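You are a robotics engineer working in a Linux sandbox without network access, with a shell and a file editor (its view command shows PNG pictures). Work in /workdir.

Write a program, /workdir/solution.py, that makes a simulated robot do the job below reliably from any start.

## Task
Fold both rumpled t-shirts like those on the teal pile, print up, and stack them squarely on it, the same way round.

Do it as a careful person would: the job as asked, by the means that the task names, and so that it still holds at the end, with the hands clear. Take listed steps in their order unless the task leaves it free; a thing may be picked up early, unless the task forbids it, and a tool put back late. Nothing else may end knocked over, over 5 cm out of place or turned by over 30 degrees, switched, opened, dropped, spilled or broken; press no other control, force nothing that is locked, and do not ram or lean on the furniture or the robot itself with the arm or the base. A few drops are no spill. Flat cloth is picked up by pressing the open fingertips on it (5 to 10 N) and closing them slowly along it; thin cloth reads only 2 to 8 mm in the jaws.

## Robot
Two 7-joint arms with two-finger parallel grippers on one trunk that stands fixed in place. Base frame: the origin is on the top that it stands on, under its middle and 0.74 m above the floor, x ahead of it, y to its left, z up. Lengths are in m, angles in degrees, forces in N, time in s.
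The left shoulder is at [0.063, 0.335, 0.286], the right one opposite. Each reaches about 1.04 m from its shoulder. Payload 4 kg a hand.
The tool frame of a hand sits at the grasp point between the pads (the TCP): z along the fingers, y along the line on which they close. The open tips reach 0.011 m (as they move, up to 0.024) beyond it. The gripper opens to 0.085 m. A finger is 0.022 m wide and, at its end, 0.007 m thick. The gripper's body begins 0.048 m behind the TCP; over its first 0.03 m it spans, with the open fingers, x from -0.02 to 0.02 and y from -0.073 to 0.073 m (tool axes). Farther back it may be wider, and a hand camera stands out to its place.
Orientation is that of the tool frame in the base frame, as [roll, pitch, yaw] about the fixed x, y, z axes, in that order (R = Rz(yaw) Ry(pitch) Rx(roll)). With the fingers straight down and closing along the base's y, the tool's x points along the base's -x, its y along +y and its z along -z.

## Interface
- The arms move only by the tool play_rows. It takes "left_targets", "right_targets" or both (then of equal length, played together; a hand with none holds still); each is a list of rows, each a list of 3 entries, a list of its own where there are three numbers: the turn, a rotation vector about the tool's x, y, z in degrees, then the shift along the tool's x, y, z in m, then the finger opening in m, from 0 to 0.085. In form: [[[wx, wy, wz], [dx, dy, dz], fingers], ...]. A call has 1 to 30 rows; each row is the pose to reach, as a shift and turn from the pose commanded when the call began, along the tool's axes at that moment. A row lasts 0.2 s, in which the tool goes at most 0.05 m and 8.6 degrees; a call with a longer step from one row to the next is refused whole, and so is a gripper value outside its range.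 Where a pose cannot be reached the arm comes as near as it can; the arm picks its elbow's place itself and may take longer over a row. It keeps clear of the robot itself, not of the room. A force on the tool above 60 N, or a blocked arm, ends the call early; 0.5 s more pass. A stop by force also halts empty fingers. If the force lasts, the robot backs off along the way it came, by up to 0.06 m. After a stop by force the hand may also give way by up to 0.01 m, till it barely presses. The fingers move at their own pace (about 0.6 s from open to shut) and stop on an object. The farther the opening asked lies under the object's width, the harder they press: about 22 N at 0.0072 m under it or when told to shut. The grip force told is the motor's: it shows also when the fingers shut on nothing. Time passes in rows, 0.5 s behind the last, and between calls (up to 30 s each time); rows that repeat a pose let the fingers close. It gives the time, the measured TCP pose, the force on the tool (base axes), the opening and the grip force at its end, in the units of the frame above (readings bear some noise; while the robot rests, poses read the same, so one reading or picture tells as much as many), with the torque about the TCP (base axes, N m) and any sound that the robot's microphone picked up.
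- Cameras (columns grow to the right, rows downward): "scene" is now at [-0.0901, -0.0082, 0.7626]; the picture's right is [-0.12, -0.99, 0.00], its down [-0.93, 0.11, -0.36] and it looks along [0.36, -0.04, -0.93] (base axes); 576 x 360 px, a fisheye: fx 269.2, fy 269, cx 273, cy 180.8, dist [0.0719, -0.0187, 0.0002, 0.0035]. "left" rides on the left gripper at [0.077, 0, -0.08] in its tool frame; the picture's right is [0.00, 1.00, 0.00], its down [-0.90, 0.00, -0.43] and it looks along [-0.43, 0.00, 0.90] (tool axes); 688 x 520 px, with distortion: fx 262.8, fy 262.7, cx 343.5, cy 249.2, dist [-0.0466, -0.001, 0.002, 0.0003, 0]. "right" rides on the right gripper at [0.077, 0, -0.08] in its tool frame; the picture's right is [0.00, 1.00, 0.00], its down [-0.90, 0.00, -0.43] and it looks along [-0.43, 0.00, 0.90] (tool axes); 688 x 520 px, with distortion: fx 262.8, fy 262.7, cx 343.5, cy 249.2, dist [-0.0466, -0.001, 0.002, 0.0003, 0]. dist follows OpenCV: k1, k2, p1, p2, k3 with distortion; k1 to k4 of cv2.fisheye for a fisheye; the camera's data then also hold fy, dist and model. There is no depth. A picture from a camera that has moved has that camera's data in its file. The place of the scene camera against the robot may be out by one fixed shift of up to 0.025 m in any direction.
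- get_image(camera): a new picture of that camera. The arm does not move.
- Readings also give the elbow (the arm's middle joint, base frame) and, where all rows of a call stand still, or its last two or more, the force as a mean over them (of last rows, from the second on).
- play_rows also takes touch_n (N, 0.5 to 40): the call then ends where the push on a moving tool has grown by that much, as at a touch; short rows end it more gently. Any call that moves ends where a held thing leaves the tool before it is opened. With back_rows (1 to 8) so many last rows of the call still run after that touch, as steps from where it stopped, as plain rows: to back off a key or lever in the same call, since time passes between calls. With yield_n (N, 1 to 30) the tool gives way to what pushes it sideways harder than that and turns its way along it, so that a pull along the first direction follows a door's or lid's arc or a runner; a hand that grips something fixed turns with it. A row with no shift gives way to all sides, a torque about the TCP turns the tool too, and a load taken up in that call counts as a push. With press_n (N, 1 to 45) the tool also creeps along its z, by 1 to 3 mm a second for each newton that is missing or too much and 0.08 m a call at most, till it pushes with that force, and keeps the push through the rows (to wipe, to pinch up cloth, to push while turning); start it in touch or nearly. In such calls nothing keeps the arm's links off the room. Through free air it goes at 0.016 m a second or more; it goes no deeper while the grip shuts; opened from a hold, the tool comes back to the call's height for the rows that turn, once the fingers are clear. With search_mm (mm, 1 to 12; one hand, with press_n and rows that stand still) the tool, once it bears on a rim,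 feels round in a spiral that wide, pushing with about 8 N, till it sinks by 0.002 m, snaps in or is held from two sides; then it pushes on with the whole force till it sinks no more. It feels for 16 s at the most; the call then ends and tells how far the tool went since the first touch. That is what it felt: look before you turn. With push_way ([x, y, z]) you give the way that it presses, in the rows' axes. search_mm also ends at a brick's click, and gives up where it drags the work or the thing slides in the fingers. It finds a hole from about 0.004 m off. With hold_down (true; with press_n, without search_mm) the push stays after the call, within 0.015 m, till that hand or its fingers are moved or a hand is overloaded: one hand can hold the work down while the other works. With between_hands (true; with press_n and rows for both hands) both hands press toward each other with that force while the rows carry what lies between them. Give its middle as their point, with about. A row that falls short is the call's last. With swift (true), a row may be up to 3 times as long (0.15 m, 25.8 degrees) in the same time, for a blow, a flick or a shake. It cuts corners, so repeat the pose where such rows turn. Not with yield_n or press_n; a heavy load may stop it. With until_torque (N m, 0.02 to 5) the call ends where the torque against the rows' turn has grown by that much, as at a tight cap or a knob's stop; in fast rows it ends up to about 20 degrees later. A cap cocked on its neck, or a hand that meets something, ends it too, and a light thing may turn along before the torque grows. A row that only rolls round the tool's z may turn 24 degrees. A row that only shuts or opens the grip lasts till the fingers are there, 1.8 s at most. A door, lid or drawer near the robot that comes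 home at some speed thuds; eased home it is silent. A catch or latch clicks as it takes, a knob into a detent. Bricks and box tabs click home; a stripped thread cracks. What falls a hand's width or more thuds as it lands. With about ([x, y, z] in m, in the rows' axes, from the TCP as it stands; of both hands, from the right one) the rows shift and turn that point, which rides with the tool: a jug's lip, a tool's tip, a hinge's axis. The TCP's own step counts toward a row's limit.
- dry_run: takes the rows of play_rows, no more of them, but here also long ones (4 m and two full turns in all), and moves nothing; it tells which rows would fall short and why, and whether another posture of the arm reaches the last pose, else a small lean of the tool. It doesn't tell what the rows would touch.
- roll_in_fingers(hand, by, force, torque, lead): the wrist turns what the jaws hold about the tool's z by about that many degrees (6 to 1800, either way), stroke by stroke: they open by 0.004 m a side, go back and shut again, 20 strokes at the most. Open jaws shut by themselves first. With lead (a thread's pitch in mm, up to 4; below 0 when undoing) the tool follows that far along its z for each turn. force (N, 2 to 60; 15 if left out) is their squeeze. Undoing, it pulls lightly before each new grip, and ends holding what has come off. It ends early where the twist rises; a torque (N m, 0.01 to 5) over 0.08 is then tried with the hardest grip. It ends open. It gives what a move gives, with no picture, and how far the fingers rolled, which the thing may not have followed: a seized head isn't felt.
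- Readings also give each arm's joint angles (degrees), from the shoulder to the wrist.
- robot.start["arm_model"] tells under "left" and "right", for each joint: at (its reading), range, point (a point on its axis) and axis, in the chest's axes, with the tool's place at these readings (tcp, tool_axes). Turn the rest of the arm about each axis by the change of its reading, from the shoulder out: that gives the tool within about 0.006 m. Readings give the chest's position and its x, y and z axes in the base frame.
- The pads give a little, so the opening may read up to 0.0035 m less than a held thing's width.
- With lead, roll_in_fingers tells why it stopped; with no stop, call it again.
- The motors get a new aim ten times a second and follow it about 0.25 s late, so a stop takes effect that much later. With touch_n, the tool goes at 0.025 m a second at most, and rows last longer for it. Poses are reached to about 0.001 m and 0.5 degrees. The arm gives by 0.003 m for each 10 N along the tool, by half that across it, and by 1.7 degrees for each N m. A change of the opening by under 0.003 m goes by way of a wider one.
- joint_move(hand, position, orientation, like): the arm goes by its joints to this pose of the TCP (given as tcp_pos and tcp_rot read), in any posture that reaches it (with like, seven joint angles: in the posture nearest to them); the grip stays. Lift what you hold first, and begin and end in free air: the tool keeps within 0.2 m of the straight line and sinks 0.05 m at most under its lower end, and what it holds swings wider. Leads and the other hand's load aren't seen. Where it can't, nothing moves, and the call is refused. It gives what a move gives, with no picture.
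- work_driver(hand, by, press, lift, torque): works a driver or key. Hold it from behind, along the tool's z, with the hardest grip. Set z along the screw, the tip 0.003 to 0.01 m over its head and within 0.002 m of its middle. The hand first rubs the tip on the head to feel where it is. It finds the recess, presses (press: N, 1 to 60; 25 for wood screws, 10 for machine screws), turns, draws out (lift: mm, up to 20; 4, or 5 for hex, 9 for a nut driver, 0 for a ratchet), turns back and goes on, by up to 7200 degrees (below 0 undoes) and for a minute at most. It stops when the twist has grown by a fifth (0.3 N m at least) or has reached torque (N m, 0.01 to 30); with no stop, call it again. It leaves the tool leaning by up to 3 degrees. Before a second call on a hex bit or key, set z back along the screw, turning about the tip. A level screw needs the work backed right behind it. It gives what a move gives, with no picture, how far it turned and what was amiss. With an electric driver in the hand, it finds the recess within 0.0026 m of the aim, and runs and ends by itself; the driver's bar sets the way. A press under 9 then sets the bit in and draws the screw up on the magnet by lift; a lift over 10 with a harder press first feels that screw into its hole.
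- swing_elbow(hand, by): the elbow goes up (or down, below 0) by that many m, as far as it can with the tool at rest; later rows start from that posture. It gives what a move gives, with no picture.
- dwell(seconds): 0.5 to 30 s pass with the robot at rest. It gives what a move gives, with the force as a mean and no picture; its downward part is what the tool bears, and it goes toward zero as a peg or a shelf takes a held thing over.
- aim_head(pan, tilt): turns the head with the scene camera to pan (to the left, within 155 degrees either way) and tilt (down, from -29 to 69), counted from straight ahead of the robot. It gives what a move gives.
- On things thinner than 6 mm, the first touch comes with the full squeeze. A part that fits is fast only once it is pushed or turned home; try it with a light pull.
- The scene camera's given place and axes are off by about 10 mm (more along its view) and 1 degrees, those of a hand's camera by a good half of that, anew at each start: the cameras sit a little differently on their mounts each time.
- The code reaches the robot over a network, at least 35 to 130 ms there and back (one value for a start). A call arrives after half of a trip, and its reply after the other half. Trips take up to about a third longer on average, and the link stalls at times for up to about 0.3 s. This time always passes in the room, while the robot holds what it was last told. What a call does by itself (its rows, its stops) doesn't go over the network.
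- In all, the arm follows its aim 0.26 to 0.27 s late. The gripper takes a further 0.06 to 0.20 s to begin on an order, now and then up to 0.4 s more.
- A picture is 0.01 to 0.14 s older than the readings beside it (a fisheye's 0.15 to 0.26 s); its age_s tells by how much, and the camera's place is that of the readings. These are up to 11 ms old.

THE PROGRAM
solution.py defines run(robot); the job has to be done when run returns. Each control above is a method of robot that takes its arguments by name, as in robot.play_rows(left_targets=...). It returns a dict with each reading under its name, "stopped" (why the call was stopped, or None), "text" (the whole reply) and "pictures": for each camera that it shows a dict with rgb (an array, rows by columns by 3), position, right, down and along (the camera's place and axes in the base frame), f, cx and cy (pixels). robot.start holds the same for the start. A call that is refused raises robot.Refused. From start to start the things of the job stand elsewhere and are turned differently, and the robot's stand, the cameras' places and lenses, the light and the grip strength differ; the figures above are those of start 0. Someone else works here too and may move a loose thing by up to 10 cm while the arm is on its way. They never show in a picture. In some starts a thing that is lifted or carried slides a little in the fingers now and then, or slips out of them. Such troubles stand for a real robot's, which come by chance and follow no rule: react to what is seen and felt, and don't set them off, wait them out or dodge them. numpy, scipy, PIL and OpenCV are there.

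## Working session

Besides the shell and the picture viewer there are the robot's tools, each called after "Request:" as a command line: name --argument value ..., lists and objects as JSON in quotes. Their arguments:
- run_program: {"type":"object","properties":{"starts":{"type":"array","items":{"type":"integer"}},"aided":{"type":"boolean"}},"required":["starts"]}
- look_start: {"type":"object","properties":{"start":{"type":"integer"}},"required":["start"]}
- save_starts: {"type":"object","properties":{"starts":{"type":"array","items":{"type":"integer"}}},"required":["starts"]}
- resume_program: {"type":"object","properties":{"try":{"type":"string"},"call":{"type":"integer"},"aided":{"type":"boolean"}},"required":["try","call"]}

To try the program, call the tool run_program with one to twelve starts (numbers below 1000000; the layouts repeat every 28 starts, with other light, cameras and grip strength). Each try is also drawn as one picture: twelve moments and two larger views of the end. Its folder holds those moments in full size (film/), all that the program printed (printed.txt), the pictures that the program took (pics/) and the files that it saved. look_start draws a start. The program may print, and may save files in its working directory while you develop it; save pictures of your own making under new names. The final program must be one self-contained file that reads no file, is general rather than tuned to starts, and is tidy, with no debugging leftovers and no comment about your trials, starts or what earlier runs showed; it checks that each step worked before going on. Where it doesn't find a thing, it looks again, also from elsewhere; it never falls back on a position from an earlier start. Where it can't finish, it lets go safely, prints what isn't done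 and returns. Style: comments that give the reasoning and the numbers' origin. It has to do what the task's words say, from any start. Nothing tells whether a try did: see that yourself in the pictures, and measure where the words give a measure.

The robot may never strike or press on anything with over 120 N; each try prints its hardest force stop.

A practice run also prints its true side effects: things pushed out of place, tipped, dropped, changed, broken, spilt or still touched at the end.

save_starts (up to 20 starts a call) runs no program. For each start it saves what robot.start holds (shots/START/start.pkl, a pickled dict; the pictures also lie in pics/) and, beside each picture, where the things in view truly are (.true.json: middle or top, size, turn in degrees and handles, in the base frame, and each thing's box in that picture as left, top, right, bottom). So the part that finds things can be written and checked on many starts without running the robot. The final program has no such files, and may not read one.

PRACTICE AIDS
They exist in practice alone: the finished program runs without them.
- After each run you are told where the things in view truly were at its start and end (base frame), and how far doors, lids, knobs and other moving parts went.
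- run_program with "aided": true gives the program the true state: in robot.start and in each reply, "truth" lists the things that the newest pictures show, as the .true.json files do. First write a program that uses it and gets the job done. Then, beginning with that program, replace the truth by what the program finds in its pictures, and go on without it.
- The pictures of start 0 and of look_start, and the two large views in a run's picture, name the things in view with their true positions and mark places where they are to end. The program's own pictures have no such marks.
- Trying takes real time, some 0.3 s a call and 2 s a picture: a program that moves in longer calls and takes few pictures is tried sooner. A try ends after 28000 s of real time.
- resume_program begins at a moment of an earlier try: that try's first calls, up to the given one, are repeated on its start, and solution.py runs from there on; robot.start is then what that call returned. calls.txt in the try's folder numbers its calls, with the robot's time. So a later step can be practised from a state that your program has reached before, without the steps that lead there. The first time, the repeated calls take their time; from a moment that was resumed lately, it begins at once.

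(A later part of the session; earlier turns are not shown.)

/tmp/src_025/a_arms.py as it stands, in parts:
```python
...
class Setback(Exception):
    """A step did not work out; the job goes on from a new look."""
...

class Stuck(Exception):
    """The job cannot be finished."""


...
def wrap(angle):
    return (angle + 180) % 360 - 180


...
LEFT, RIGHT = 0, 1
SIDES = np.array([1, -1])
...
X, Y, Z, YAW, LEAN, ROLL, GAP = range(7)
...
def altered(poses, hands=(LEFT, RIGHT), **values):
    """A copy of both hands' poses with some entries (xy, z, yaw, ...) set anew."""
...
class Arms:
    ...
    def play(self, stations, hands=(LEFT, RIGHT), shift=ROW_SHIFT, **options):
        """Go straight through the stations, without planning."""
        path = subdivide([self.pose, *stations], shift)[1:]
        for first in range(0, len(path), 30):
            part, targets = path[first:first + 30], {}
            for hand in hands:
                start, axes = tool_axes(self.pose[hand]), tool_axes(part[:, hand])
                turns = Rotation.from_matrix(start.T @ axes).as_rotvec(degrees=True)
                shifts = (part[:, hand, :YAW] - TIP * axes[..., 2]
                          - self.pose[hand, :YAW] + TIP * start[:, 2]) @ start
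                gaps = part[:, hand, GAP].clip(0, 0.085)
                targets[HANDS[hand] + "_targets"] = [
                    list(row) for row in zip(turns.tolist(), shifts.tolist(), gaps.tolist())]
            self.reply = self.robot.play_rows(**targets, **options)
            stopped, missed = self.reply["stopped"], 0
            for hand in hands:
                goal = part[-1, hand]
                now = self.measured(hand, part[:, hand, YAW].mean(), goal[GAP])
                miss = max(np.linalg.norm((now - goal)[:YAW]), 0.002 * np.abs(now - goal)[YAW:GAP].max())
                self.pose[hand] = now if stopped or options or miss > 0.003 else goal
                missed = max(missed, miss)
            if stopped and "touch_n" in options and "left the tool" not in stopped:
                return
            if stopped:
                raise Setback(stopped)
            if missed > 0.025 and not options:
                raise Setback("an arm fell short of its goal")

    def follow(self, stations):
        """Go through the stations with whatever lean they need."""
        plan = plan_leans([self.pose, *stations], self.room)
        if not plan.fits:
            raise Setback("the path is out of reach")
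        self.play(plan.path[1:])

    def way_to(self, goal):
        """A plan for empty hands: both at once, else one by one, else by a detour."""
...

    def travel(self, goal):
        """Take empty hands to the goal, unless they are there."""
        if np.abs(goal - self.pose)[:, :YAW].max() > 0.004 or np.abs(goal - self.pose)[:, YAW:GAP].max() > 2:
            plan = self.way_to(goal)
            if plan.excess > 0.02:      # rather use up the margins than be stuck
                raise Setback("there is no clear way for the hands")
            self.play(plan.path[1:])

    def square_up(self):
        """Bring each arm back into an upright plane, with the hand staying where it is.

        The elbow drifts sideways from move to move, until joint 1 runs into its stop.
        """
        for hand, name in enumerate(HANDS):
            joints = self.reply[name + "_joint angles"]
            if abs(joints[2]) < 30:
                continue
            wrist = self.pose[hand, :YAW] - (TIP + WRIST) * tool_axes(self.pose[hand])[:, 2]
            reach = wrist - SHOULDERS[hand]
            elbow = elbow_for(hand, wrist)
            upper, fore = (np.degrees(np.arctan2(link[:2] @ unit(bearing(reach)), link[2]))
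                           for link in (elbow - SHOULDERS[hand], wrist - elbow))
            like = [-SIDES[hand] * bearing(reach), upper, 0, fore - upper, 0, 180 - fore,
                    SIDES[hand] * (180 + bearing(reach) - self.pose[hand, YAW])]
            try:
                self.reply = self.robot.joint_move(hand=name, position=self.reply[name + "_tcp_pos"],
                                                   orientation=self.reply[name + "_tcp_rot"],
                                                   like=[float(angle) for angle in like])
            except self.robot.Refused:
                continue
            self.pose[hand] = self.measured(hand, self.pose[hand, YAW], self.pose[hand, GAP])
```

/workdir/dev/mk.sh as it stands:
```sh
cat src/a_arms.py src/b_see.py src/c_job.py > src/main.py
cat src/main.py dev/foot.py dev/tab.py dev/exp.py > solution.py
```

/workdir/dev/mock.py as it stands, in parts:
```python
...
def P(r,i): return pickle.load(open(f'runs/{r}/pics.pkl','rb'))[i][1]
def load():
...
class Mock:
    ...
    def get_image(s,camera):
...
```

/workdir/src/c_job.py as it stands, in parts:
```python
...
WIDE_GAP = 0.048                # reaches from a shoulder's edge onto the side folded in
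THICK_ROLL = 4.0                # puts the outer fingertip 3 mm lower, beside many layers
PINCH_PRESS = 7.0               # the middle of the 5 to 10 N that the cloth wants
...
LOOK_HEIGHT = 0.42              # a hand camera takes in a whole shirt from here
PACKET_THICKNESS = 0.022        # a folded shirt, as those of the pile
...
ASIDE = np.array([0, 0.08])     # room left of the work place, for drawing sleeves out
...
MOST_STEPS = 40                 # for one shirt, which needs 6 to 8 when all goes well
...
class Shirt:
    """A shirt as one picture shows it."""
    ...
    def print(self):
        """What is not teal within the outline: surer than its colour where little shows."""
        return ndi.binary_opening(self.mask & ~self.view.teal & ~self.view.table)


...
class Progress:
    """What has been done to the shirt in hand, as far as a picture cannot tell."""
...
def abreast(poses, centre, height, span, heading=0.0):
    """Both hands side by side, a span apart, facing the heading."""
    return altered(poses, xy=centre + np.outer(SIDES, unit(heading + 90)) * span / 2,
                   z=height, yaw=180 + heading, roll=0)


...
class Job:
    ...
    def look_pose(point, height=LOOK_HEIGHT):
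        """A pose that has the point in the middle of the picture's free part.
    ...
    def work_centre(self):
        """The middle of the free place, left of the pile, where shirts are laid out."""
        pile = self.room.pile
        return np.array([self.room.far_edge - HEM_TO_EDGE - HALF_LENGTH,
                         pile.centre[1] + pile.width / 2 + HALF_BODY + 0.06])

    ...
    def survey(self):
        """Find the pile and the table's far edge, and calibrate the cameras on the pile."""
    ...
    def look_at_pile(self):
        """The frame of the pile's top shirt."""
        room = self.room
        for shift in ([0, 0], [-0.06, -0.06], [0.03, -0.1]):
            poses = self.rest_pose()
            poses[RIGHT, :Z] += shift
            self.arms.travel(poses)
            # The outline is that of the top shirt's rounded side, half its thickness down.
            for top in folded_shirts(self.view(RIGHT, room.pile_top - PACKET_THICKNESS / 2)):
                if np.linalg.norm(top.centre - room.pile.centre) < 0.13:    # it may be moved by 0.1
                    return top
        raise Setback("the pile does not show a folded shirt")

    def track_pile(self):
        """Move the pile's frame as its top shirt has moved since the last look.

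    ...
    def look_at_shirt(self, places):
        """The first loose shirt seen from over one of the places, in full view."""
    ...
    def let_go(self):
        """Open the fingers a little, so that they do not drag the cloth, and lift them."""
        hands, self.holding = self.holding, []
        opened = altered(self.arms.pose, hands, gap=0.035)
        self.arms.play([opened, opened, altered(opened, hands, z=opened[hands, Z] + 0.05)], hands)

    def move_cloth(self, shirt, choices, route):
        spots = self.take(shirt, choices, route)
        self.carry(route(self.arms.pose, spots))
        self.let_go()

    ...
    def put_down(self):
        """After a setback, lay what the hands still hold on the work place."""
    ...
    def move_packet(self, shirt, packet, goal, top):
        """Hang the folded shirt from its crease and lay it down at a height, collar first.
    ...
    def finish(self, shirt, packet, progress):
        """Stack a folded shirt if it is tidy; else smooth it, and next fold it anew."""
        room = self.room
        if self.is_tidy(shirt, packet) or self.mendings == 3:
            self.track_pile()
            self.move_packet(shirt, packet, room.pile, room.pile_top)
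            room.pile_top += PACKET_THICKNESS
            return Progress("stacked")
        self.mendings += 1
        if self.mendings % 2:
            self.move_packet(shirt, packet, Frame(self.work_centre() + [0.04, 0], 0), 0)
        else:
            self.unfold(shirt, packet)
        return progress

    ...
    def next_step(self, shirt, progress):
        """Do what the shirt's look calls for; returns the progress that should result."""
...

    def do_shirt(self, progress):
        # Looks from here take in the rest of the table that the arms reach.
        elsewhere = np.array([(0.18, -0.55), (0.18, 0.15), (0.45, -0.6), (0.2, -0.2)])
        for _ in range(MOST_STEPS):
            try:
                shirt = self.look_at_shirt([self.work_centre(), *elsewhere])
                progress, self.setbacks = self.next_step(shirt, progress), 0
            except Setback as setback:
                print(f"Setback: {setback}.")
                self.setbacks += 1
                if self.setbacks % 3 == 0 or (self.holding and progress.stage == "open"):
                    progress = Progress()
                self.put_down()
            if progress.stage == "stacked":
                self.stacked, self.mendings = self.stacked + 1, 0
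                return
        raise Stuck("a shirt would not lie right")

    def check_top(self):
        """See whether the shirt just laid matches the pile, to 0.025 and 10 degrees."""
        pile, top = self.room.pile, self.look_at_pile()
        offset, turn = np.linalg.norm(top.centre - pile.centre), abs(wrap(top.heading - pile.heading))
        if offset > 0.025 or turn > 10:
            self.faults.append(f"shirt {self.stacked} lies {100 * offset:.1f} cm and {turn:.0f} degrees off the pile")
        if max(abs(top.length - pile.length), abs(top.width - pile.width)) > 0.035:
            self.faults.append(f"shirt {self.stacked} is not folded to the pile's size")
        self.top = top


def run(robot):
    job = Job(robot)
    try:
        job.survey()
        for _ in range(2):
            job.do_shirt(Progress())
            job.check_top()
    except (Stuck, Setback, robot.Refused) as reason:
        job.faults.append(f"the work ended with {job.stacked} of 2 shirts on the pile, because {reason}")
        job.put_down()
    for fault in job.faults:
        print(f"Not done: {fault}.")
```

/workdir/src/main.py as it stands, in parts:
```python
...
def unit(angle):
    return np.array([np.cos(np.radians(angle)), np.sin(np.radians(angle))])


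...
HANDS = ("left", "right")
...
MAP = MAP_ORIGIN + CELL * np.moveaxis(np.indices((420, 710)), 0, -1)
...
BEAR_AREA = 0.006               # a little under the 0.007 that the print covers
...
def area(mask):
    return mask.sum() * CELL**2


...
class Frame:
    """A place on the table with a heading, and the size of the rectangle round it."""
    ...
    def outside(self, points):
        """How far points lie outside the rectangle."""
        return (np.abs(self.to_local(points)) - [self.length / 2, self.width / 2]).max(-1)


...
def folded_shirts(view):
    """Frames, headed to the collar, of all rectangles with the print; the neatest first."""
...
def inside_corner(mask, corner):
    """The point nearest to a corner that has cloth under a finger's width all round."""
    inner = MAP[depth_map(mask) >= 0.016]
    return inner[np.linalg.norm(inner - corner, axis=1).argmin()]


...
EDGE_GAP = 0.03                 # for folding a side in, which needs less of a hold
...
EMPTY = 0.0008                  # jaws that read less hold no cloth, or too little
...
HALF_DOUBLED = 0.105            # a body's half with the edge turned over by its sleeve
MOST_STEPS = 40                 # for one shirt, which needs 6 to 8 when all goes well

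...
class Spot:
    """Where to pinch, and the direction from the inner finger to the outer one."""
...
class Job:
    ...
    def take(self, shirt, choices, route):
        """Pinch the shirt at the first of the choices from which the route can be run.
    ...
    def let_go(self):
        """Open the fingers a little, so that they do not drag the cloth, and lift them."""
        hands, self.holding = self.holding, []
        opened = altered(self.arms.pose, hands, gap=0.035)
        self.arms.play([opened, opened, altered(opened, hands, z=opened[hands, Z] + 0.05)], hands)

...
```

```bash
cd /workdir; cp -r src /tmp/src_026; python3 - <<'E'
p='src/a_arms.py'; s=open(p).read()
s=s.replace('''class Stuck(Exception):''','''class FellShort(Setback):
    """The robot stopped an arm short, to keep clear of itself."""


class Stuck(Exception):''')
s=s.replace('''raise Setback("an arm fell short of its goal")''','''raise FellShort("an arm fell short of its goal")''')
old=s[s.index("    def travel(self, goal):"):s.index("    def square_up")]
new='''    def travel(self, goal, retries=2):
        """Take empty hands to the goal, unless they are there."""
        apart = np.abs(goal - self.pose).max(0)
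        if apart[:YAW].max() < 0.004 and apart[YAW:GAP].max() < 2 and apart[GAP] < 0.01:
            return
        plan = self.way_to(goal)
        if plan.excess > 0.02:      # rather use up the margins than be stuck
            raise Setback("there is no clear way for the hands")
        try:
            self.play(plan.path[1:])
        except FellShort:
            if not retries:
                raise
            self.travel(goal, retries - 1)

'''
s=s.replace(old,new)
open(p,'w').write(s)

p='src/c_job.py'; s=open(p).read()
s=s.replace('''    def move_cloth(self, shirt, choices, route):''','''    def caught_hands(self):
        """The hands that still have the shirt on an open finger.

        They are raised well away from the pile, where their cameras look past the
        fingertips at the table's near edge, which is bare once a shirt is laid out.
        """
        poses = np.array([self.look_pose((0.3, self.work_centre()[1] + 0.1 * side)) for side in SIDES])
        self.arms.travel(altered(poses, gap=LOOSE_GAP))
        caught = []
        for hand in (LEFT, RIGHT):
            under_tips = (np.abs(MAP - poses[hand, :Z]) < [0.012, 0.05]).all(-1)
            # Cloth that hangs from a finger is at least as wide as that, 0.022.
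            if area(self.view(hand, LOOK_HEIGHT - 0.035).teal & under_tips) > 0.0002:
                caught.append(hand)
        return caught

    def pull_off(self, caught):
        """Trail a caught shirt under the other hand, hold it down there and pull free."""
        arms, middle_point = self.arms, self.work_centre() + ASIDE - [0.05, 0]
        for _ in range(3):
            hand, other = caught[0], 1 - caught[0]
            trail = np.array([0, 0.1 * SIDES[hand]])
            arms.follow([abreast(arms.pose, middle_point - trail, LOOK_HEIGHT, 0.17),
                         abreast(arms.pose, middle_point + trail, 0.03, 0.17)])
            # Twice a pinch's push; the cloth slips from under it before anything tears.
            arms.play([altered(arms.pose, [other], z=0.012)] * 8, [other], press_n=2 * PINCH_PRESS, hold_down=True)
            arms.play([altered(arms.pose, [hand], z=LOOK_HEIGHT)], [hand])
            caught = self.caught_hands()
            if not caught:
                return
        raise Stuck("a shirt would not come off a finger")

    def move_cloth(self, shirt, choices, route):''')
s=s.replace('''        """Open the fingers a little, so that they do not drag the cloth, and lift them."""
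        hands, self.holding = self.holding, []
        opened = altered(self.arms.pose, hands, gap=0.035)''','''        """Open the fingers a little and lift them."""
        hands, self.holding = self.holding, []
        opened = altered(self.arms.pose, hands, gap=LOOSE_GAP)''')
s=s.replace('''THICK_ROLL = 4.0 ''','''LOOSE_GAP = 0.035               # frees the ridge; opening wider would drag the cloth
THICK_ROLL = 4.0 ''')
s=s.replace('''            self.move_packet(shirt, packet, room.pile, room.pile_top)
            room.pile_top += PACKET_THICKNESS
''','''            self.move_packet(shirt, packet, room.pile, room.pile_top)
''')
old=s[s.index("    def do_shirt(self, progress):"):]
new='''    def do_shirt(self, progress):
        # Looks from here take in the rest of the table that the arms reach.
        elsewhere = np.array([(0.18, -0.55), (0.18, 0.15), (0.45, -0.6), (0.2, -0.2)])
        for _ in range(MOST_STEPS):
            try:
                shirt = self.look_at_shirt([self.work_centre(), *elsewhere])
                progress, self.setbacks = self.next_step(shirt, progress), 0
                caught = progress.stage != "rumpled" and self.caught_hands()
                if caught:
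                    print("Setback: the shirt stayed on a finger.")
                    progress = Progress()
                    self.pull_off(caught)
            except Setback as setback:
                print(f"Setback: {setback}.")
                self.setbacks += 1
                if self.setbacks % 3 == 0 or (self.holding and progress.stage == "open"):
                    progress = Progress()
                self.put_down()
            if progress.stage == "stacked":
                self.room.pile_top += PACKET_THICKNESS
                self.stacked, self.mendings = self.stacked + 1, 0
                return
        raise Stuck("a shirt would not lie right")

    def check_top(self):
        """See whether the shirt just laid matches the pile, to 0.025 and 10 degrees."""
        pile, top = self.room.pile, self.look_at_pile()
        offset, turn = np.linalg.norm(top.centre - pile.centre), abs(wrap(top.heading - pile.heading))
        if offset > 0.025 or turn > 10:
            self.faults.append(f"shirt {self.stacked} lies {100 * offset:.1f} cm and {turn:.0f} degrees off the pile")
        if max(abs(top.length - pile.length), abs(top.width - pile.width)) > 0.035:
            self.faults.append(f"shirt {self.stacked} is not folded to the pile's size")
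        self.top = top


def run(robot):
    job = Job(robot)
    try:
        job.survey()
        for _ in range(2):
            job.do_shirt(Progress())
            job.check_top()
    except (Stuck, Setback, robot.Refused) as reason:
        job.faults.append(f"the work ended with {job.stacked} of 2 shirts on the pile, because {reason}")
        with contextlib.suppress(robot.Refused):
            job.put_down()
    for fault in dict.fromkeys(job.faults):
        print(f"Not done: {fault}.")
'''
s=s.replace(old,new)
old=s[s.index("            # The outline is that of the top shirt's rounded side"):s.index('        raise Setback("the pile does not show')]
new='''            # The outline is that of the top shirt's rounded side, half its thickness down.
            view = self.view(RIGHT, room.pile_top - PACKET_THICKNESS / 2)
            for top in folded_shirts(view):
                if np.linalg.norm(top.centre - room.pile.centre) < 0.13:    # it may be moved by 0.1
                    if self.stacked and area(Shirt(view, view.cloth & (top.outside(MAP) < 0)).print) < BEAR_AREA:
                        self.faults.append(f"the print of shirt {self.stacked} is partly hidden")
                    return top
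'''
s=s.replace(old,new)
open(p,'w').write(s)
E
sh dev/mk.sh; cat dev/mock.py
```

```text
import os,sys,pickle,cv2,numpy as np,json,time
sys.path[:0]=['dev','src']
import main as M, tab
from scipy.spatial.transform import Rotation as R
from scipy import ndimage as ndi
BROWN=np.array([150,108,68.])
def sprite(pic,at,z=0.005,cut=None):
    v=M.View(pic,np.zeros(6),z); bl=M.blobs(v.cloth,0.015); m=min(bl,key=lambda b:np.linalg.norm(M.middle(b)-at))
    rgb=v.rgb*(BROWN/np.median(v.rgb[v.table],0)); return np.dstack([rgb,m*255.]).astype('f4')
def P(r,i): return pickle.load(open(f'runs/{r}/pics.pkl','rb'))[i][1]
def load():
    S={}
    S['A']=sprite(P('013_start1',0),[.23,.15]); S['B']=sprite(P('013_start1',1),[.21,-.56])
    S['open']=sprite(P('008_start8',0),[.3,.11]); S['flat']=sprite(P('008_start8',2),[.35,.11])
    S['one side']=sprite(P('009_start8',0),[.35,.11]); S['strip']=sprite(P('010_start8',0),[.35,.11])
    S['pile']=sprite(pickle.load(open('shots/0/start.pkl','rb'))['pictures']['left'],[.44,-.2],0.035)
    S['strip'][...,3]*=abs(M.MAP[...,1]-.109)<.087
    base=S['flat'].copy(); col=np.median(base[base[...,3]>0],0); loc=M.MAP-[.356,.109]
    def sleeve(im,side):
        poly=np.array([[-.15,.12],[-.085,.23],[-.02,.195],[-.04,.13]])*[1,side]+[.356,.109]
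        m=np.zeros(im.shape[:2],'u1'); cv2.fillPoly(m,[((poly-M.MAP_ORIGIN)/M.CELL)[:,::-1].round().astype('i4')],1); im[m>0]=col; return im
    S['flat'][...,3]*=abs(loc[...,1])<.17; S['half']=sleeve(S['flat'].copy(),-1); S['full']=sleeve(S['half'].copy(),1)
    return S
class Mock:
    class Refused(Exception): pass
    def __init__(s,i,S):
        s.i=i; s.S=S; s.start=pickle.load(open(f'shots/{i}/start.pkl','rb')); s.t=0; s.rows=0
        th=json.load(open(f'shots/{i}/pics/000_scene.true.json'))['things']
        s.pile=np.array(max((t for t in th if 'folded' in t['name']),key=lambda t:t['centre'][2])['centre'][:2]); s.off=s.pile-[.443,-.196]
        s.p={h:np.array(s.start[h+'_tcp_pos']) for h in M.HANDS}; s.R={h:R.from_euler('xyz',s.start[h+'_tcp_rot'],degrees=True) for h in M.HANDS}; s.g={h:.085 for h in M.HANDS}
        s.things={}
        for k,n in enumerate('AB'):
            a1,x1,y1=tab.TAB[1][1][k]; a,x,y=tab.TAB[i][1][k]; s.things[n]=(n,np.array([x1,y1]),a-a1,np.array([x,y]),0.005)
        s.things['pile']=('pile',M.middle(S['pile'][...,3]>0),0,s.pile,0.038)
        rng=np.random.default_rng(i); s.err={h:rng.normal(size=6)*([.003]*3+[.006]*3) for h in M.HANDS}
        c=s.start['pictures']['left']; K=np.array([[c['f'],0,c['cx']],[0,c['fy'],c['cy']],[0,0,1.]]); s.c=c
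        uv=np.moveaxis(np.indices((520,688))[::-1],0,-1).astype('f4').reshape(-1,1,2)
        s.rays=np.dstack([cv2.undistortPoints(uv,K,np.array(c['dist'])).reshape(520,688,2),np.ones((520,688))]).astype('f4')
    def reply(s,st=None):
        r={'stopped':st,'text':'','t':round(s.t,1)}
        for h in M.HANDS:
            r.update({h+'_tcp_pos':s.p[h].tolist(),h+'_tcp_rot':s.R[h].as_euler('xyz',degrees=True).tolist(),h+'_wrist_force':[0,0,0],h+'_gripper_width':max(s.g[h],.0035),h+'_finger_force':0,h+'_joint angles':[0]*7,h+'_elbow':[0,0,0]})
        return r
    def play_rows(s,**k):
        st=None
        for h in M.HANDS:
            rows=k.get(h+'_targets')
            if not rows: continue
            assert 1<=len(rows)<=30
            if 'touch_n' in k: rows=rows[:4]; st='touch'
            p0,R0=s.p[h],s.R[h]
            for w,d,g in rows:
                p,Q=p0+R0.apply(d),R0*R.from_rotvec(w,degrees=True)
                assert np.linalg.norm(p-s.p[h])<=0.05,np.linalg.norm(p-s.p[h]); assert np.degrees((Q*s.R[h].inv()).magnitude())<=8.6; assert 0<=g<=.085
                s.p[h],s.R[h],s.g[h]=p,Q,g
            n=len(rows)
        s.t+=0.2*n+0.6
        return s.reply(st)
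    def joint_move(s,**k): return s.reply()
    def get_image(s,camera):
        A=s.R[camera].as_matrix(); C=A@np.array([[0,1,0],[-.9023,0,-.431],[-.431,0,.9023]]).T
        pic=dict(s.c,position=s.p[camera]+A@[.077,0,-.08],right=C[:,0],down=C[:,1],along=C[:,2])
        pos,ax=M.camera_pose(pic,s.err[camera]); d=s.rays@ax.T.astype('f4'); d[...,2]=np.minimum(d[...,2],-1e-3)
        hit=lambda z:(pos[:2]+d[...,:2]*((z-pos[2])/d[...,2:])).astype('f4')
        G=hit(0)-s.off; im=np.where(((G[...,0]<.63)&(G[...,0]>-.08)&(G[...,1]<.41)&(G[...,1]>-.82))[...,None],BROWN,[150,150,145.])
        for n,c0,a,c,z in sorted(s.things.values(),key=lambda t:t[4]):
            L=((hit(z)-c)@np.array([M.unit(a),M.unit(a+90)]).T+c0-M.MAP_ORIGIN)/M.CELL
            w=cv2.remap(s.S[n],L[...,1].astype('f4'),L[...,0].astype('f4'),cv2.INTER_LINEAR); al=w[...,3:]/255; im=im*(1-al)+w[...,:3]*al
        pic['rgb']=im.clip(0,255).astype('u1'); s.t+=.1
        return dict(s.reply(),pictures={camera:pic})
def trial(i,S,verbose=False):
    r=Mock(i,S); out=[]; st={'k':'A'}
    J=type('J',(M.Job,),{})
    def next_step(s,shirt,pr):
        t0=time.process_time(); t1=r.t; st['side']=0
        new=M.Job.next_step(s,shirt,pr); k=st['k']; w=s.work_centre(); name=new.stage
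        if name=='stacked': del r.things[k]; st['k']='B'; r.things['pile']=r.things['pile'][:4]+(s.room.pile_top-.005,)
        elif name=='folded': r.things[k]=('pile',r.things['pile'][1],0,w+[.1,0],0.01)
        elif new.sides_in: name='side'; r.things[k]=('strip' if r.things[k][0]=='one side' else 'one side',np.array([.356,.109]),0,w,.005)
        elif name=='drawn': name=f"air{st['side']}"; r.things[k]=('full' if st['side']<0 else 'half',np.array([.356,.109]),0,w+[0,.08*(st['side']>0)],.005)
        elif name=='rumpled': pass
        else: r.things[k]=(name,np.array([.356,.109]),0,w+([-.02,0] if name=='open' else 0),.005)
        out.append(f'{name}:{r.t-t1:.0f}s/{time.process_time()-t0:.1f}'); return new
    def draw_side(s,sh,f,side,hung): st['side']=side; M.Job.draw_side(s,sh,f,side,hung or bool(os.environ.get('HUNG')))
    J.draw_side=draw_side
    def pinch(s,down,hands):
        if verbose: print('   ',np.round(down[hands][:,[0,1,3,4,5]],3).tolist())
        M.Job.pinch(s,down,hands)
    J.next_step=next_step; J.pinch=pinch
    j=J(r)
    try:
        j.survey(); out.append(f'survey {r.t:.0f}s e={np.round(1000*(j.room.pile.centre-r.pile),1)} top={j.room.pile_top:.3f} edge={j.room.far_edge:.3f} {j.top.length:.3f}x{j.top.width:.3f} h={j.top.heading:.1f}')
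        j.do_shirt(M.Progress()); j.check_top(); j.do_shirt(M.Progress()); j.check_top()
    except (M.Stuck,M.Setback) as e: out.append('FAIL '+str(e))
    print(i,f't={r.t:.0f}',*out,flush=True)
if __name__=='__main__':
    S=load()
    for i in eval(sys.argv[1]): trial(i,S,len(sys.argv)>2)
```

```bash
cd /workdir; timeout 500 python3 dev/mock.py "[5,9]" 2>&1 | tail -30; cat > dev/t_pull.py <<'E'
import sys,numpy as np
sys.path[:0]=['dev','src']
import mock, main as M
S=mock.load()
for i in (0,5,9):
    r=mock.Mock(i,S); j=M.Job(r); j.survey(); print(i,'A at start ->',j.caught_hands()); del r.things['A']
    for h in (0,1):
        j.caught_hands(); t=r.t; j.pull_off([h]); print(i,h,'ok',round(r.t-t,1))
E
python3 dev/t_pull.py
cat > dev/hook2.py <<'E'

class Sticky:
    """stand-in for a caught sleeve: one gripper stays shut until the cloth is pulled out"""
    def __init__(s,r): s.r=r; s.start=r.start; s.Refused=r.Refused; s.shut=None; s.n=0
    def __getattr__(s,n): return getattr(s.r,n)
    def play_rows(s,**k):
        if s.shut and s.shut+'_targets' in k:
            for row in k[s.shut+'_targets']: row[2]=0.0
        r=s.r.play_rows(**k)
        print([a for a in k],r['t'],r['stopped'],[(np.round(r[h+'_tcp_pos'],3).tolist(),r[h+'_wrist_force'],r[h+'_gripper_width']) for h in HANDS])
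        if s.shut:
            s.n+=1; cv2.imwrite(f'h{s.n:02d}.png',np.hstack([cv2.resize(s.r.get_image(camera=c)['pictures'][c]['rgb'][:,:,::-1],(400,300)) for c in ('left','right','scene')]))
            if r[s.shut+'_gripper_width']<EMPTY/4 or 'left the tool' in (r['stopped'] or ''): s.shut=None; r['stopped']=None
        return r
def run(robot):
    robot=Sticky(robot); j=Job(robot); room=j.room
    j.mounts=np.array([[0.00123, 0.00786, 0.01022, -0.00557, 0.00122, -1e-05], [0.00624, -0.00152, -0.00404, 0.00089, 0.00154, -0.00258]])
    room.far_edge=0.628; room.pile=Frame(np.array([0.441,-0.195]),0.5,0.185,0.167); room.pile_top=0.067; j.top=room.pile
    print('free:',j.caught_hands())
    for hand in (RIGHT,LEFT):
        sh=j.look_at_shirt([j.work_centre()]); P=MAP[sh.mask]; p=inside_corner(sh.mask,P[(P@unit(110)).argmax()])
        j.take(sh,[[{hand:Spot(p,a,EDGE_GAP)} for a in (90,45,0)]],lambda poses,spots:[altered(poses,spots,z=0.05)])
        robot.shut=HANDS[hand]; j.let_go(); c=j.caught_hands(); print('CAUGHT',c)
        if c: j.pull_off(c)
        print('AFTER',robot.shut)
E
cat src/main.py dev/hook2.py > solution.py
```

```text
5 t=321 survey 21s e=[-1.   0.8] top=0.040 edge=0.628 0.188x0.174 h=1.2 open:17s/1.2 flat:17s/1.0 air1:10s/1.9 air-1:9s/1.7 side:10s/1.6 side:11s/1.5 folded:12s/1.5 stacked:14s/2.0 open:23s/2.2 flat:17s/0.9 air1:10s/1.6 air-1:9s/1.5 side:11s/1.5 side:11s/1.2 folded:12s/1.1 stacked:14s/1.9
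9 t=327 survey 21s e=[-0.4 -1.7] top=0.033 edge=0.578 0.190x0.176 h=1.9 open:17s/1.1 flat:17s/0.9 air1:10s/1.4 air-1:9s/1.7 side:11s/1.8 side:11s/1.4 folded:12s/1.5 stacked:14s/1.9 open:23s/1.5 flat:17s/0.9 air1:10s/1.4 air-1:9s/1.5 side:11s/1.8 side:11s/1.3 folded:11s/1.2 stacked:14s/1.9
0 A at start -> [0, 1]
0 0 ok 11.4
0 1 ok 11.8
5 A at start -> [0, 1]
5 0 ok 11.4
5 1 ok 12.2
9 A at start -> [0, 1]
9 0 ok 11.2
9 1 ok 11.6
```

Request:
resume_program --try "026_start72" --call 152

```text
start 72: the program crashed; ended at 426 s after 100 calls; force stops 0; side effects: cub shirt is still touched; picture: runs/028_start72/film.png
truly, at the start (base frame, m): teal t-shirt middle [0.202, 0.123, 0.009]; teal t-shirt middle [0.148, -0.538, 0.009]; folded teal t-shirt middle [0.443, -0.196, 0.03], turned -89.0 degrees; folded teal t-shirt middle [0.45, -0.202, 0.01], turned -91.0 degrees
truly, at the end (base frame, m): teal t-shirt middle [0.434, -0.185, 0.05]; teal t-shirt middle [0.34, 0.271, 0.019]; folded teal t-shirt middle [0.443, -0.196, 0.03], turned -89.0 degrees; folded teal t-shirt middle [0.45, -0.202, 0.01], turned -91.0 degrees
.019, 0.054], [-0.5, 0.5, -0.1], 0.0029)]
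['right_targets'] 395.9 stopped in row 10 (right hand): the held thing left the tool; the commanded pose is now the measured one [([0.333, 0.151, 0.033], [0.4, 0.5, -0.4], 0.0354), ([0.343, -0.02, 0.448], [1.2, -0.4, -0.1], 0.0001)]
['left_targets', 'right_targets'] 399.1 None [([0.251, 0.19, 0.442], [0.4, 0.0, -0.1], 0.0354), ([0.248, -0.01, 0.443], [-0.2, 0.1, -0.4], 0.0349)]
AFTER None
['left_targets', 'right_targets'] 401.8 None [([0.331, 0.089, 0.445], [0.3, -0.2, 0.1], 0.0854), ([0.392, -0.19, 0.294], [0.1, 0.0, -0.4], 0.0852)]
['left_targets', 'right_targets'] 404.9 None [([0.351, 0.166, 0.081], [0.0, 0.5, 0.1], 0.0299), ([0.397, -0.426, 0.274], [-0.9, 0.0, 0.4], 0.0852)]
['left_targets'] 406.5 None [([0.354, 0.165, 0.03], [-0.5, -0.8, 11.5], 0.0305), ([0.397, -0.426, 0.274], [-0.9, -0.7, 0.8], 0.0852)]
['left_targets', 'press_n'] 408.9 None [([0.354, 0.165, 0.032], [0.2, -0.2, 6.6], 0.0041), ([0.397, -0.426, 0.274], [-0.6, -0.1, 0.4], 0.0852)]
['left_targets'] 410.4 None [([0.353, 0.165, 0.081], [-0.8, -0.1, -1.1], 0.0041), ([0.397, -0.426, 0.274], [0.0, -0.9, 0.5], 0.0852)]
['left_targets', 'right_targets'] 415.0 None [([0.247, 0.189, 0.443], [0.4, 0.4, -0.4], 0.0041), ([0.246, -0.015, 0.444], [0.7, 0.0, -0.1], 0.0351)]
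CAUGHT [0]
['left_targets', 'right_targets'] 420.2 None [([0.334, 0.355, 0.052], [-1.1, 0.4, -0.4], 0.0041), ([0.334, 0.187, 0.055], [0.2, 1.2, -0.4], 0.0351)]
['right_targets', 'press_n', 'hold_down'] 423.3 None [([0.334, 0.356, 0.052], [0.0, 0.2, 0.2], 0.0041), ([0.334, 0.191, 0.029], [0.1, 0.4, 13.0], 0.0329)]
['left_targets'] 425.7 stopped in row 8 (left hand): the held thing left the tool; the commanded pose is now the measured one [([0.332, 0.354, 0.287], [-0.2, 0.6, 1.0], 0.0001), ([0.334, 0.191, 0.029], [-0.2, -0.3, 13.5], 0.0323)]
Traceback (most recent call last):
  File "solution.py", line 1354, in run
    if c: j.pull_off(c)
          ~~~~~~~~~~^^^
  File "solution.py", line 953, in pull_off
    arms.play([altered(arms.pose, [hand], z=LOOK_HEIGHT)], [hand])
    ~~~~~~~~~^^^^^^^^^^^^^^^^^^^^^^^^^^^^^^^^^^^^^^^^^^^^^^^^^^^^^
  File "solution.py", line 265, in play
    raise FellShort("an arm fell short of its goal")
<run_path>.FellShort: an arm fell short of its goal
```

```bash
cd /workdir; cut -c1-260 runs/028_start72/printed.txt | head -34; python3 - <<'E'
import cv2,glob,numpy as np
fs=sorted(glob.glob('runs/028_start72/h*.png')); print(len(fs))
ims=[cv2.putText(cv2.resize(cv2.imread(f),(780,195)),f[-7:-4],(5,20),0,0.7,(255,255,255),2) for f in fs]
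ims+=[np.zeros_like(ims[0])]*(len(ims)%2); n=len(ims)//2
cv2.imwrite('/tmp/a.png',np.hstack([np.vstack(ims[:n]),np.vstack(ims[n:])]))
E
```

```text
['left_targets', 'right_targets'] 336.5 None [([0.246, 0.19, 0.445], [0.5, -0.5, -0.3], 0.0348), ([0.25, -0.014, 0.45], [0.3, 1.0, -0.1], 0.0348)]
free: []
['left_targets', 'right_targets'] 340.0 None [([0.331, 0.088, 0.445], [0.0, 0.1, 0.2], 0.0849), ([0.387, -0.194, 0.291], [-1.3, 0.4, -0.1], 0.0854)]
['left_targets', 'right_targets'] 341.5 None [([0.365, 0.117, 0.444], [0.3, 0.0, -0.4], 0.0849), ([0.39, -0.194, 0.293], [-0.2, 0.5, -0.8], 0.0854)]
['left_targets', 'right_targets'] 345.6 None [([0.4, 0.36, 0.274], [-0.4, -0.5, 0.3], 0.0849), ([0.258, 0.258, 0.078], [0.7, 0.0, 0.3], 0.0301)]
['right_targets'] 347.4 None [([0.4, 0.36, 0.275], [-0.3, -0.8, 0.0], 0.0849), ([0.255, 0.258, 0.027], [-0.3, 0.8, 0.7], 0.0301)]
['right_targets', 'press_n'] 350.3 None [([0.4, 0.36, 0.275], [0.0, -0.3, 0.5], 0.0849), ([0.255, 0.26, 0.027], [1.1, 0.3, 5.6], 0.0032)]
['right_targets'] 351.7 None [([0.4, 0.36, 0.275], [-0.5, -0.1, -0.3], 0.0849), ([0.253, 0.258, 0.071], [0.3, 0.1, -0.1], 0.0032)]
['left_targets', 'right_targets'] 355.1 None [([0.246, 0.188, 0.447], [-0.4, -0.4, 0.2], 0.0355), ([0.25, -0.012, 0.441], [-0.5, 0.4, -0.9], 0.0032)]
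CAUGHT [1]
['left_targets', 'right_targets'] 360.8 None [([0.33, 0.154, 0.052], [-0.9, 0.6, 0.2], 0.0355), ([0.335, -0.015, 0.057], [0.6, 0.3, -0.3], 0.0032)]
['left_targets', 'press_n', 'hold_down'] 363.4 None [([0.331, 0.152, 0.032], [-1.9, -0.8, 14.7], 0.0352), ([0.335, -0.015, 0.057], [-0.3, -0.4, 0.1], 0.0032)]
['right_targets'] 366.6 None [([0.33, 0.153, 0.023], [-2.8, 1.0, 13.8], 0.0347), ([0.34, -0.019, 0.446], [0.4, 0.2, -0.6], 0.0029)]
['left_targets', 'right_targets'] 370.6 None [([0.247, 0.184, 0.437], [0.0, 1.1, -0.5], 0.0348), ([0.242, -0.011, 0.44], [-0.5, 1.1, -1.1], 0.0029)]
['left_targets', 'right_targets'] 375.6 None [([0.332, 0.154, 0.05], [0.5, -1.2, -0.2], 0.0348), ([0.332, -0.019, 0.059], [0.7, 0.1, -0.1], 0.0029)]
['left_targets', 'press_n', 'hold_down'] 378.1 None [([0.332, 0.153, 0.029], [-1.3, 0.4, 13.6], 0.0352), ([0.332, -0.019, 0.059], [-0.8, 0.2, -0.3], 0.0029)]
['right_targets'] 381.8 None [([0.336, 0.147, 0.038], [1.8, -6.5, 19.7], 0.0362), ([0.334, -0.013, 0.434], [-1.3, 5.9, -19.6], 0.0029)]
['left_targets', 'right_targets'] 385.0 None [([0.25, 0.19, 0.451], [0.3, 0.4, 0.5], 0.0345), ([0.249, -0.013, 0.444], [0.3, -0.2, -0.3], 0.0029)]
['left_targets', 'right_targets'] 390.0 None [([0.334, 0.151, 0.056], [0.1, -0.5, 0.5], 0.0345), ([0.339, -0.02, 0.054], [0.2, 0.2, -0.3], 0.0029)]
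['left_targets', 'press_n', 'hold_down'] 392.6 None [([0.334, 0.151, 0.03], [-1.2, 1.2, 13.7], 0.0346), ([0.339, -0.019, 0.054], [-0.5, 0.5, -0.1], 0.0029)]
['right_targets'] 395.9 stopped in row 10 (right hand): the held thing left the tool; the commanded pose is now the measured one [([0.333, 0.151, 0.033], [0.4, 0.5, -0.4], 0.0354), ([0.343, -0.02, 0.448], [1.2, -0.4, -0.1], 0.0001)]
['left_targets', 'right_targets'] 399.1 None [([0.251, 0.19, 0.442], [0.4, 0.0, -0.1], 0.0354), ([0.248, -0.01, 0.443], [-0.2, 0.1, -0.4], 0.0349)]
AFTER None
['left_targets', 'right_targets'] 401.8 None [([0.331, 0.089, 0.445], [0.3, -0.2, 0.1], 0.0854), ([0.392, -0.19, 0.294], [0.1, 0.0, -0.4], 0.0852)]
['left_targets', 'right_targets'] 404.9 None [([0.351, 0.166, 0.081], [0.0, 0.5, 0.1], 0.0299), ([0.397, -0.426, 0.274], [-0.9, 0.0, 0.4], 0.0852)]
['left_targets'] 406.5 None [([0.354, 0.165, 0.03], [-0.5, -0.8, 11.5], 0.0305), ([0.397, -0.426, 0.274], [-0.9, -0.7, 0.8], 0.0852)]
['left_targets', 'press_n'] 408.9 None [([0.354, 0.165, 0.032], [0.2, -0.2, 6.6], 0.0041), ([0.397, -0.426, 0.274], [-0.6, -0.1, 0.4], 0.0852)]
['left_targets'] 410.4 None [([0.353, 0.165, 0.081], [-0.8, -0.1, -1.1], 0.0041), ([0.397, -0.426, 0.274], [0.0, -0.9, 0.5], 0.0852)]
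['left_targets', 'right_targets'] 415.0 None [([0.247, 0.189, 0.443], [0.4, 0.4, -0.4], 0.0041), ([0.246, -0.015, 0.444], [0.7, 0.0, -0.1], 0.0351)]
CAUGHT [0]
['left_targets', 'right_targets'] 420.2 None [([0.334, 0.355, 0.052], [-1.1, 0.4, -0.4], 0.0041), ([0.334, 0.187, 0.055], [0.2, 1.2, -0.4], 0.0351)]
['right_targets', 'press_n', 'hold_down'] 423.3 None [([0.334, 0.356, 0.052], [0.0, 0.2, 0.2], 0.0041), ([0.334, 0.191, 0.029], [0.1, 0.4, 13.0], 0.0329)]
['left_targets'] 425.7 stopped in row 8 (left hand): the held thing left the tool; the commanded pose is now the measured one [([0.332, 0.354, 0.287], [-0.2, 0.6, 1.0], 0.0001), ([0.334, 0.191, 0.029], [-0.2, -0.3, 13.5], 0.0323)]
Traceback (most recent call last):
18
```

View /tmp/a.png

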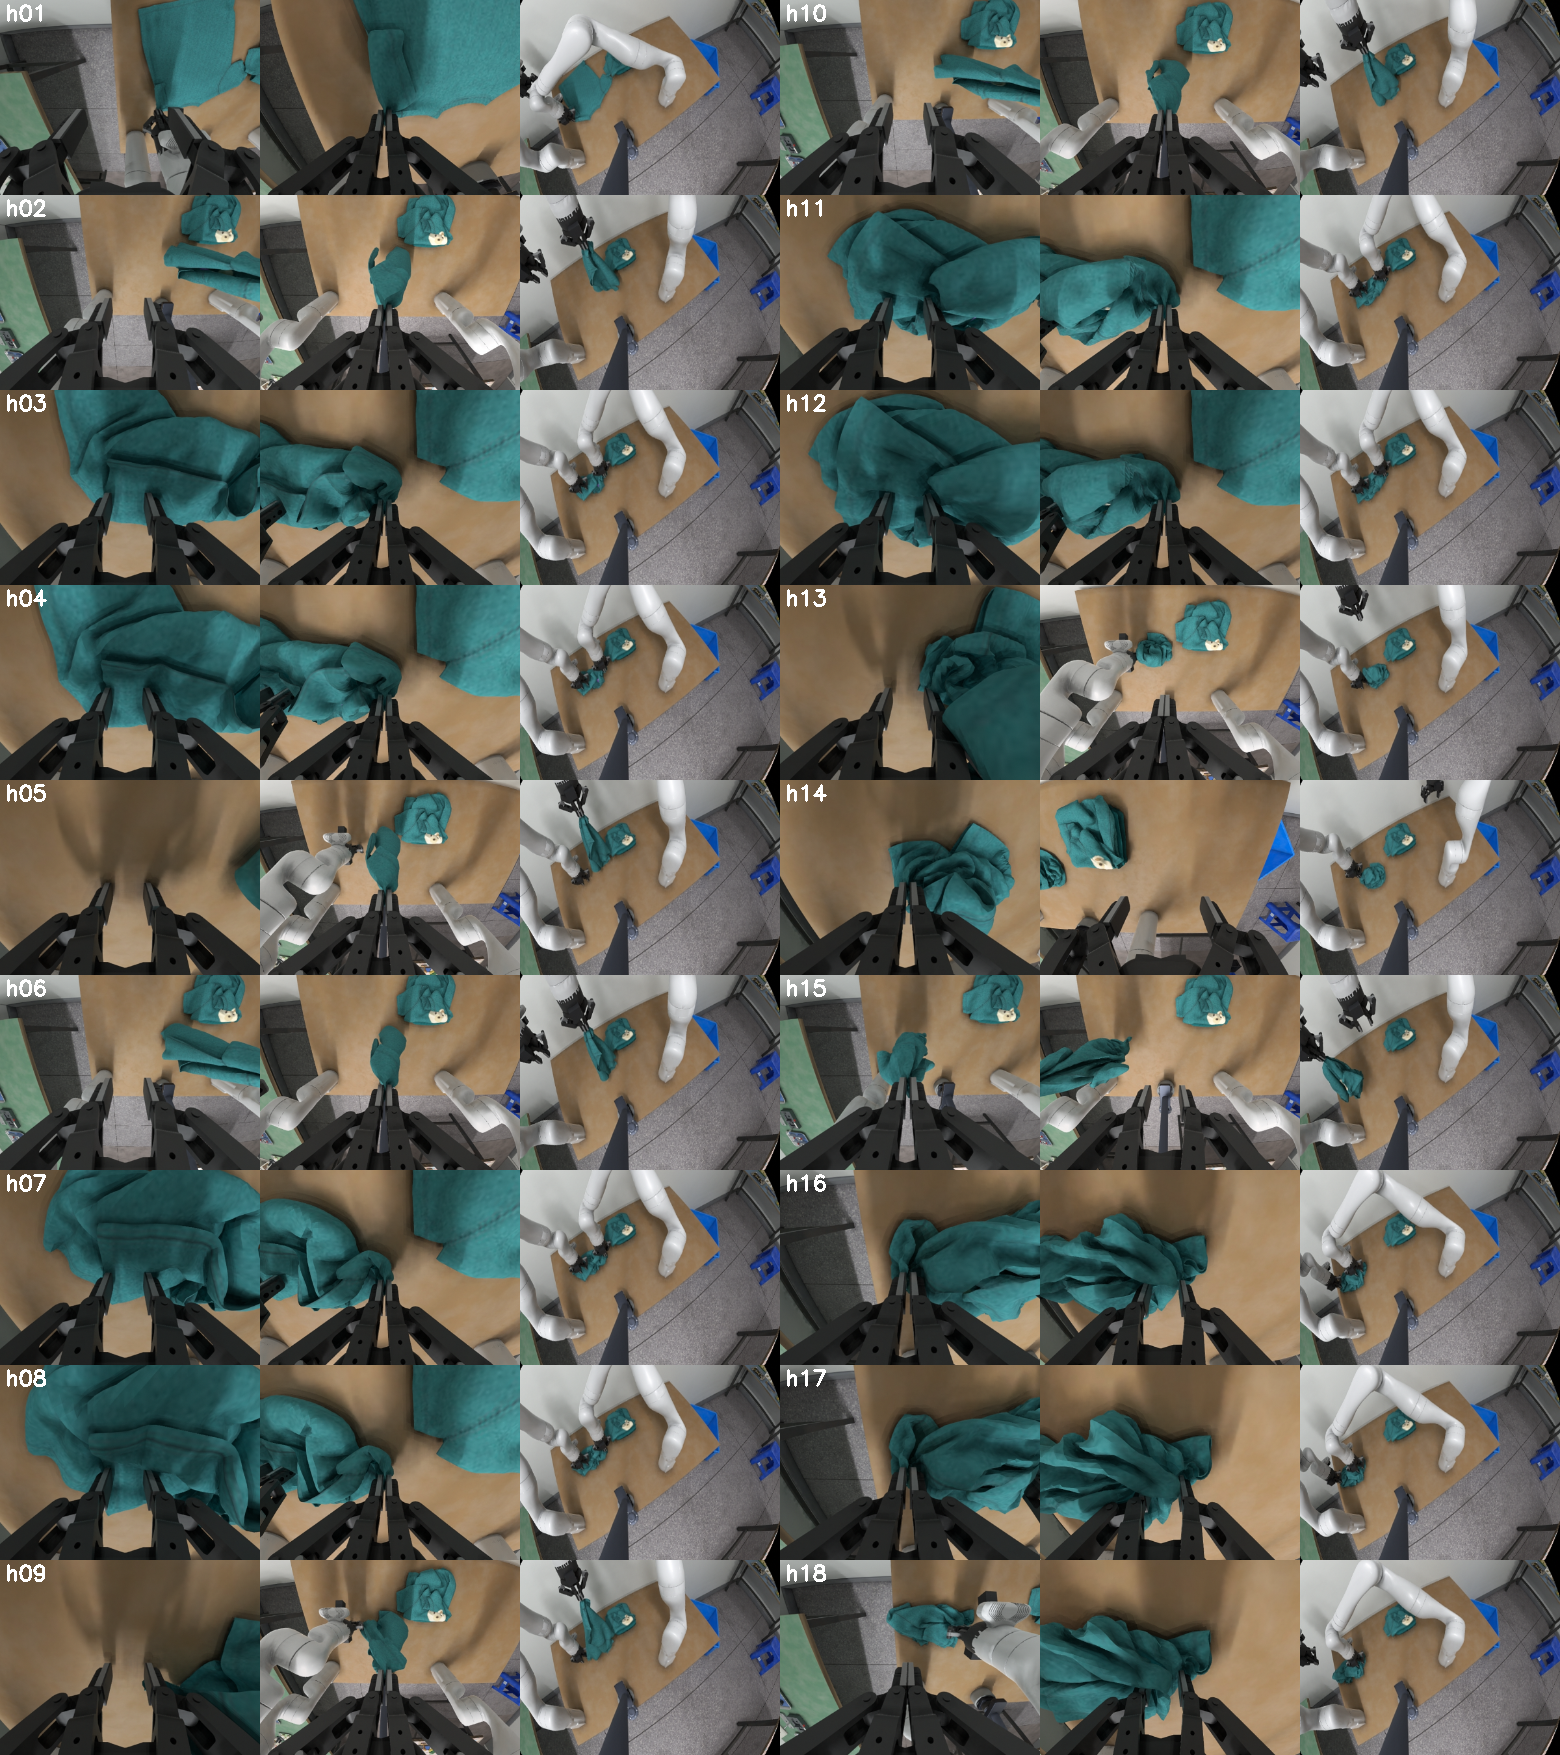

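```bash
cd /workdir; python3 - <<'E'
p='src/c_job.py'; s=open(p).read()
s=s.replace('''    def do_shirt(self, progress):
        # Looks from here take in the rest of the table that the arms reach.
        elsewhere = np.array([(0.18, -0.55), (0.18, 0.15), (0.45, -0.6), (0.2, -0.2)])
''','''    def do_shirt(self):
        """Look and act in turn until one more shirt lies on the pile."""
        # Looks from here take in the rest of the table that the arms reach.
        elsewhere = np.array([(0.18, -0.55), (0.18, 0.15), (0.45, -0.6), (0.2, -0.2)])
        progress = Progress()
''').replace("job.do_shirt(Progress())","job.do_shirt()")
s=s.replace("# for one shirt, which needs 6 to 8 when all goes well","# for one shirt, which needs 8 when all goes well")
open(p,'w').write(s)
s=open('dev/mock.py').read().replace("j.do_shirt(M.Progress())","j.do_shirt()"); open('dev/mock.py','w').write(s)
E
sh dev/mk.sh; python3 -m pyflakes src/main.py 2>&1 | head; awk 'length>108 {print FILENAME":"FNR": "length": "$0}' src/[abc]_*.py; python3 - <<'E'
import ast,re
s=open('/workdir/src/main.py').read(); t=ast.parse(s)
names=set()
for n in ast.walk(t):
    if isinstance(n,(ast.FunctionDef,ast.ClassDef)): names.add(n.name)
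    if isinstance(n,ast.Name) and isinstance(n.ctx,ast.Store): names.add(n.id)
    if isinstance(n,ast.Attribute) and isinstance(n.ctx,ast.Store): names.add(n.attr)
    if isinstance(n,ast.arg): names.add(n.arg)
    if isinstance(n,ast.alias): names.add(n.asname or n.name)
print([n for n in names if len(re.findall(r'\b'+n+r'\b',s))<2])
for n in ast.walk(t):
    if isinstance(n,ast.FunctionDef) and not ast.get_docstring(n) and n.end_lineno-n.lineno>4: print(n.name,n.end_lineno-n.lineno)
E
```

```text
python3.13: No module named pyflakes
src/a_arms.py:287: 114:             stations = [self.pose] + [now for before, now in zip(stations, stations[1:]) if (now != before).any()]
src/b_see.py:18: 109:     return ndi.map_coordinates(field, cells.reshape(2, -1), order=1, mode="nearest").reshape(cells.shape[1:])
src/b_see.py:88: 114:         self.cloth = ndi.binary_fill_holes(ndi.binary_closing(self.teal | self.cream | self.purple, iterations=2))
src/b_see.py:213: 111:     lines = start + steps[:, None, None] * unit(direction) + np.outer([-0.007, 0, 0.007], unit(direction + 90))
src/c_job.py:240: 113:                     if self.stacked and area(Shirt(view, view.cloth & (top.outside(MAP) < 0)).print) < BEAR_AREA:
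src/c_job.py:363: 111:         closing = [altered(here, hands, gap=here[hands, GAP] * (1 - row / 5), yaw=here[hands, YAW] + 0.6 * row)
src/c_job.py:407: 115:             arms.play([altered(arms.pose, [other], z=0.012)] * 8, [other], press_n=2 * PINCH_PRESS, hold_down=True)
src/c_job.py:442: 116:             for route in routes + [[altered(poses, held, z=np.minimum(poses[held, Z], self.room.pile_top + 0.03))]]:
src/c_job.py:481: 113:         pairs = [pair for pair in itertools.combinations(corners, 2) if np.linalg.norm(pair[0] - pair[1]) > 0.14]
src/c_job.py:482: 123:         pairs = sorted(pairs, key=lambda pair: -np.linalg.norm(pair[0] - pair[1]) - 0.6 * np.mean(pair, 0) @ unit(way))[:3]
src/c_job.py:491: 117:             yield from corner_choices(*sorted(end_corners(shirt.mask, way + 90 * side), key=lambda point: -point[1]))
src/c_job.py:501: 109:             return [altered(poses, spots, z=0.02), altered(poses, spots, xy=point + 0.1 * unit(way), z=0.02)]
src/c_job.py:560: 112:         self.move_cloth(shirt, [either_hand([Spot(point, frame.heading + side * turn, gap) for point in points])
src/c_job.py:644: 113:                                                for ahead, height in [(0.05, 0.3), (-0.13, HANG_HEIGHT), *LAYING]]
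src/c_job.py:656: 114:         return packet if in_size and np.abs(depths).mean() < 0.008 and area(shirt.print) > BEAR_AREA / 2 else None
src/c_job.py:661: 119:         return area(shirt.print) > BEAR_AREA and np.percentile(np.abs(beside), 99.5) < self.room.pile.width / 2 + 0.025
src/c_job.py:686: 121:         if area(shirt.print) > 0.0003 or abs(frame.heading) > 90 or max(np.abs(hem).mean(), np.abs(neck).mean()) > 0.015:
src/c_job.py:693: 116:             tucked = progress.drawings < 3 and min(sleeve_share(shirt.mask, frame, side) for side in SIDES) < TUCKED
src/c_job.py:696: 117:                                 side * frame.to_local(side_edges(shirt.mask, frame, side))[1, 1] < HALF_BODY - 0.025]
src/c_job.py:769: 118:             self.faults.append(f"shirt {self.stacked} lies {100 * offset:.1f} cm and {turn:.0f} degrees off the pile")
[]
run 12
__init__ 7
__init__ 36
__init__ 9
misses 8
route 9
route 7
route 15
```

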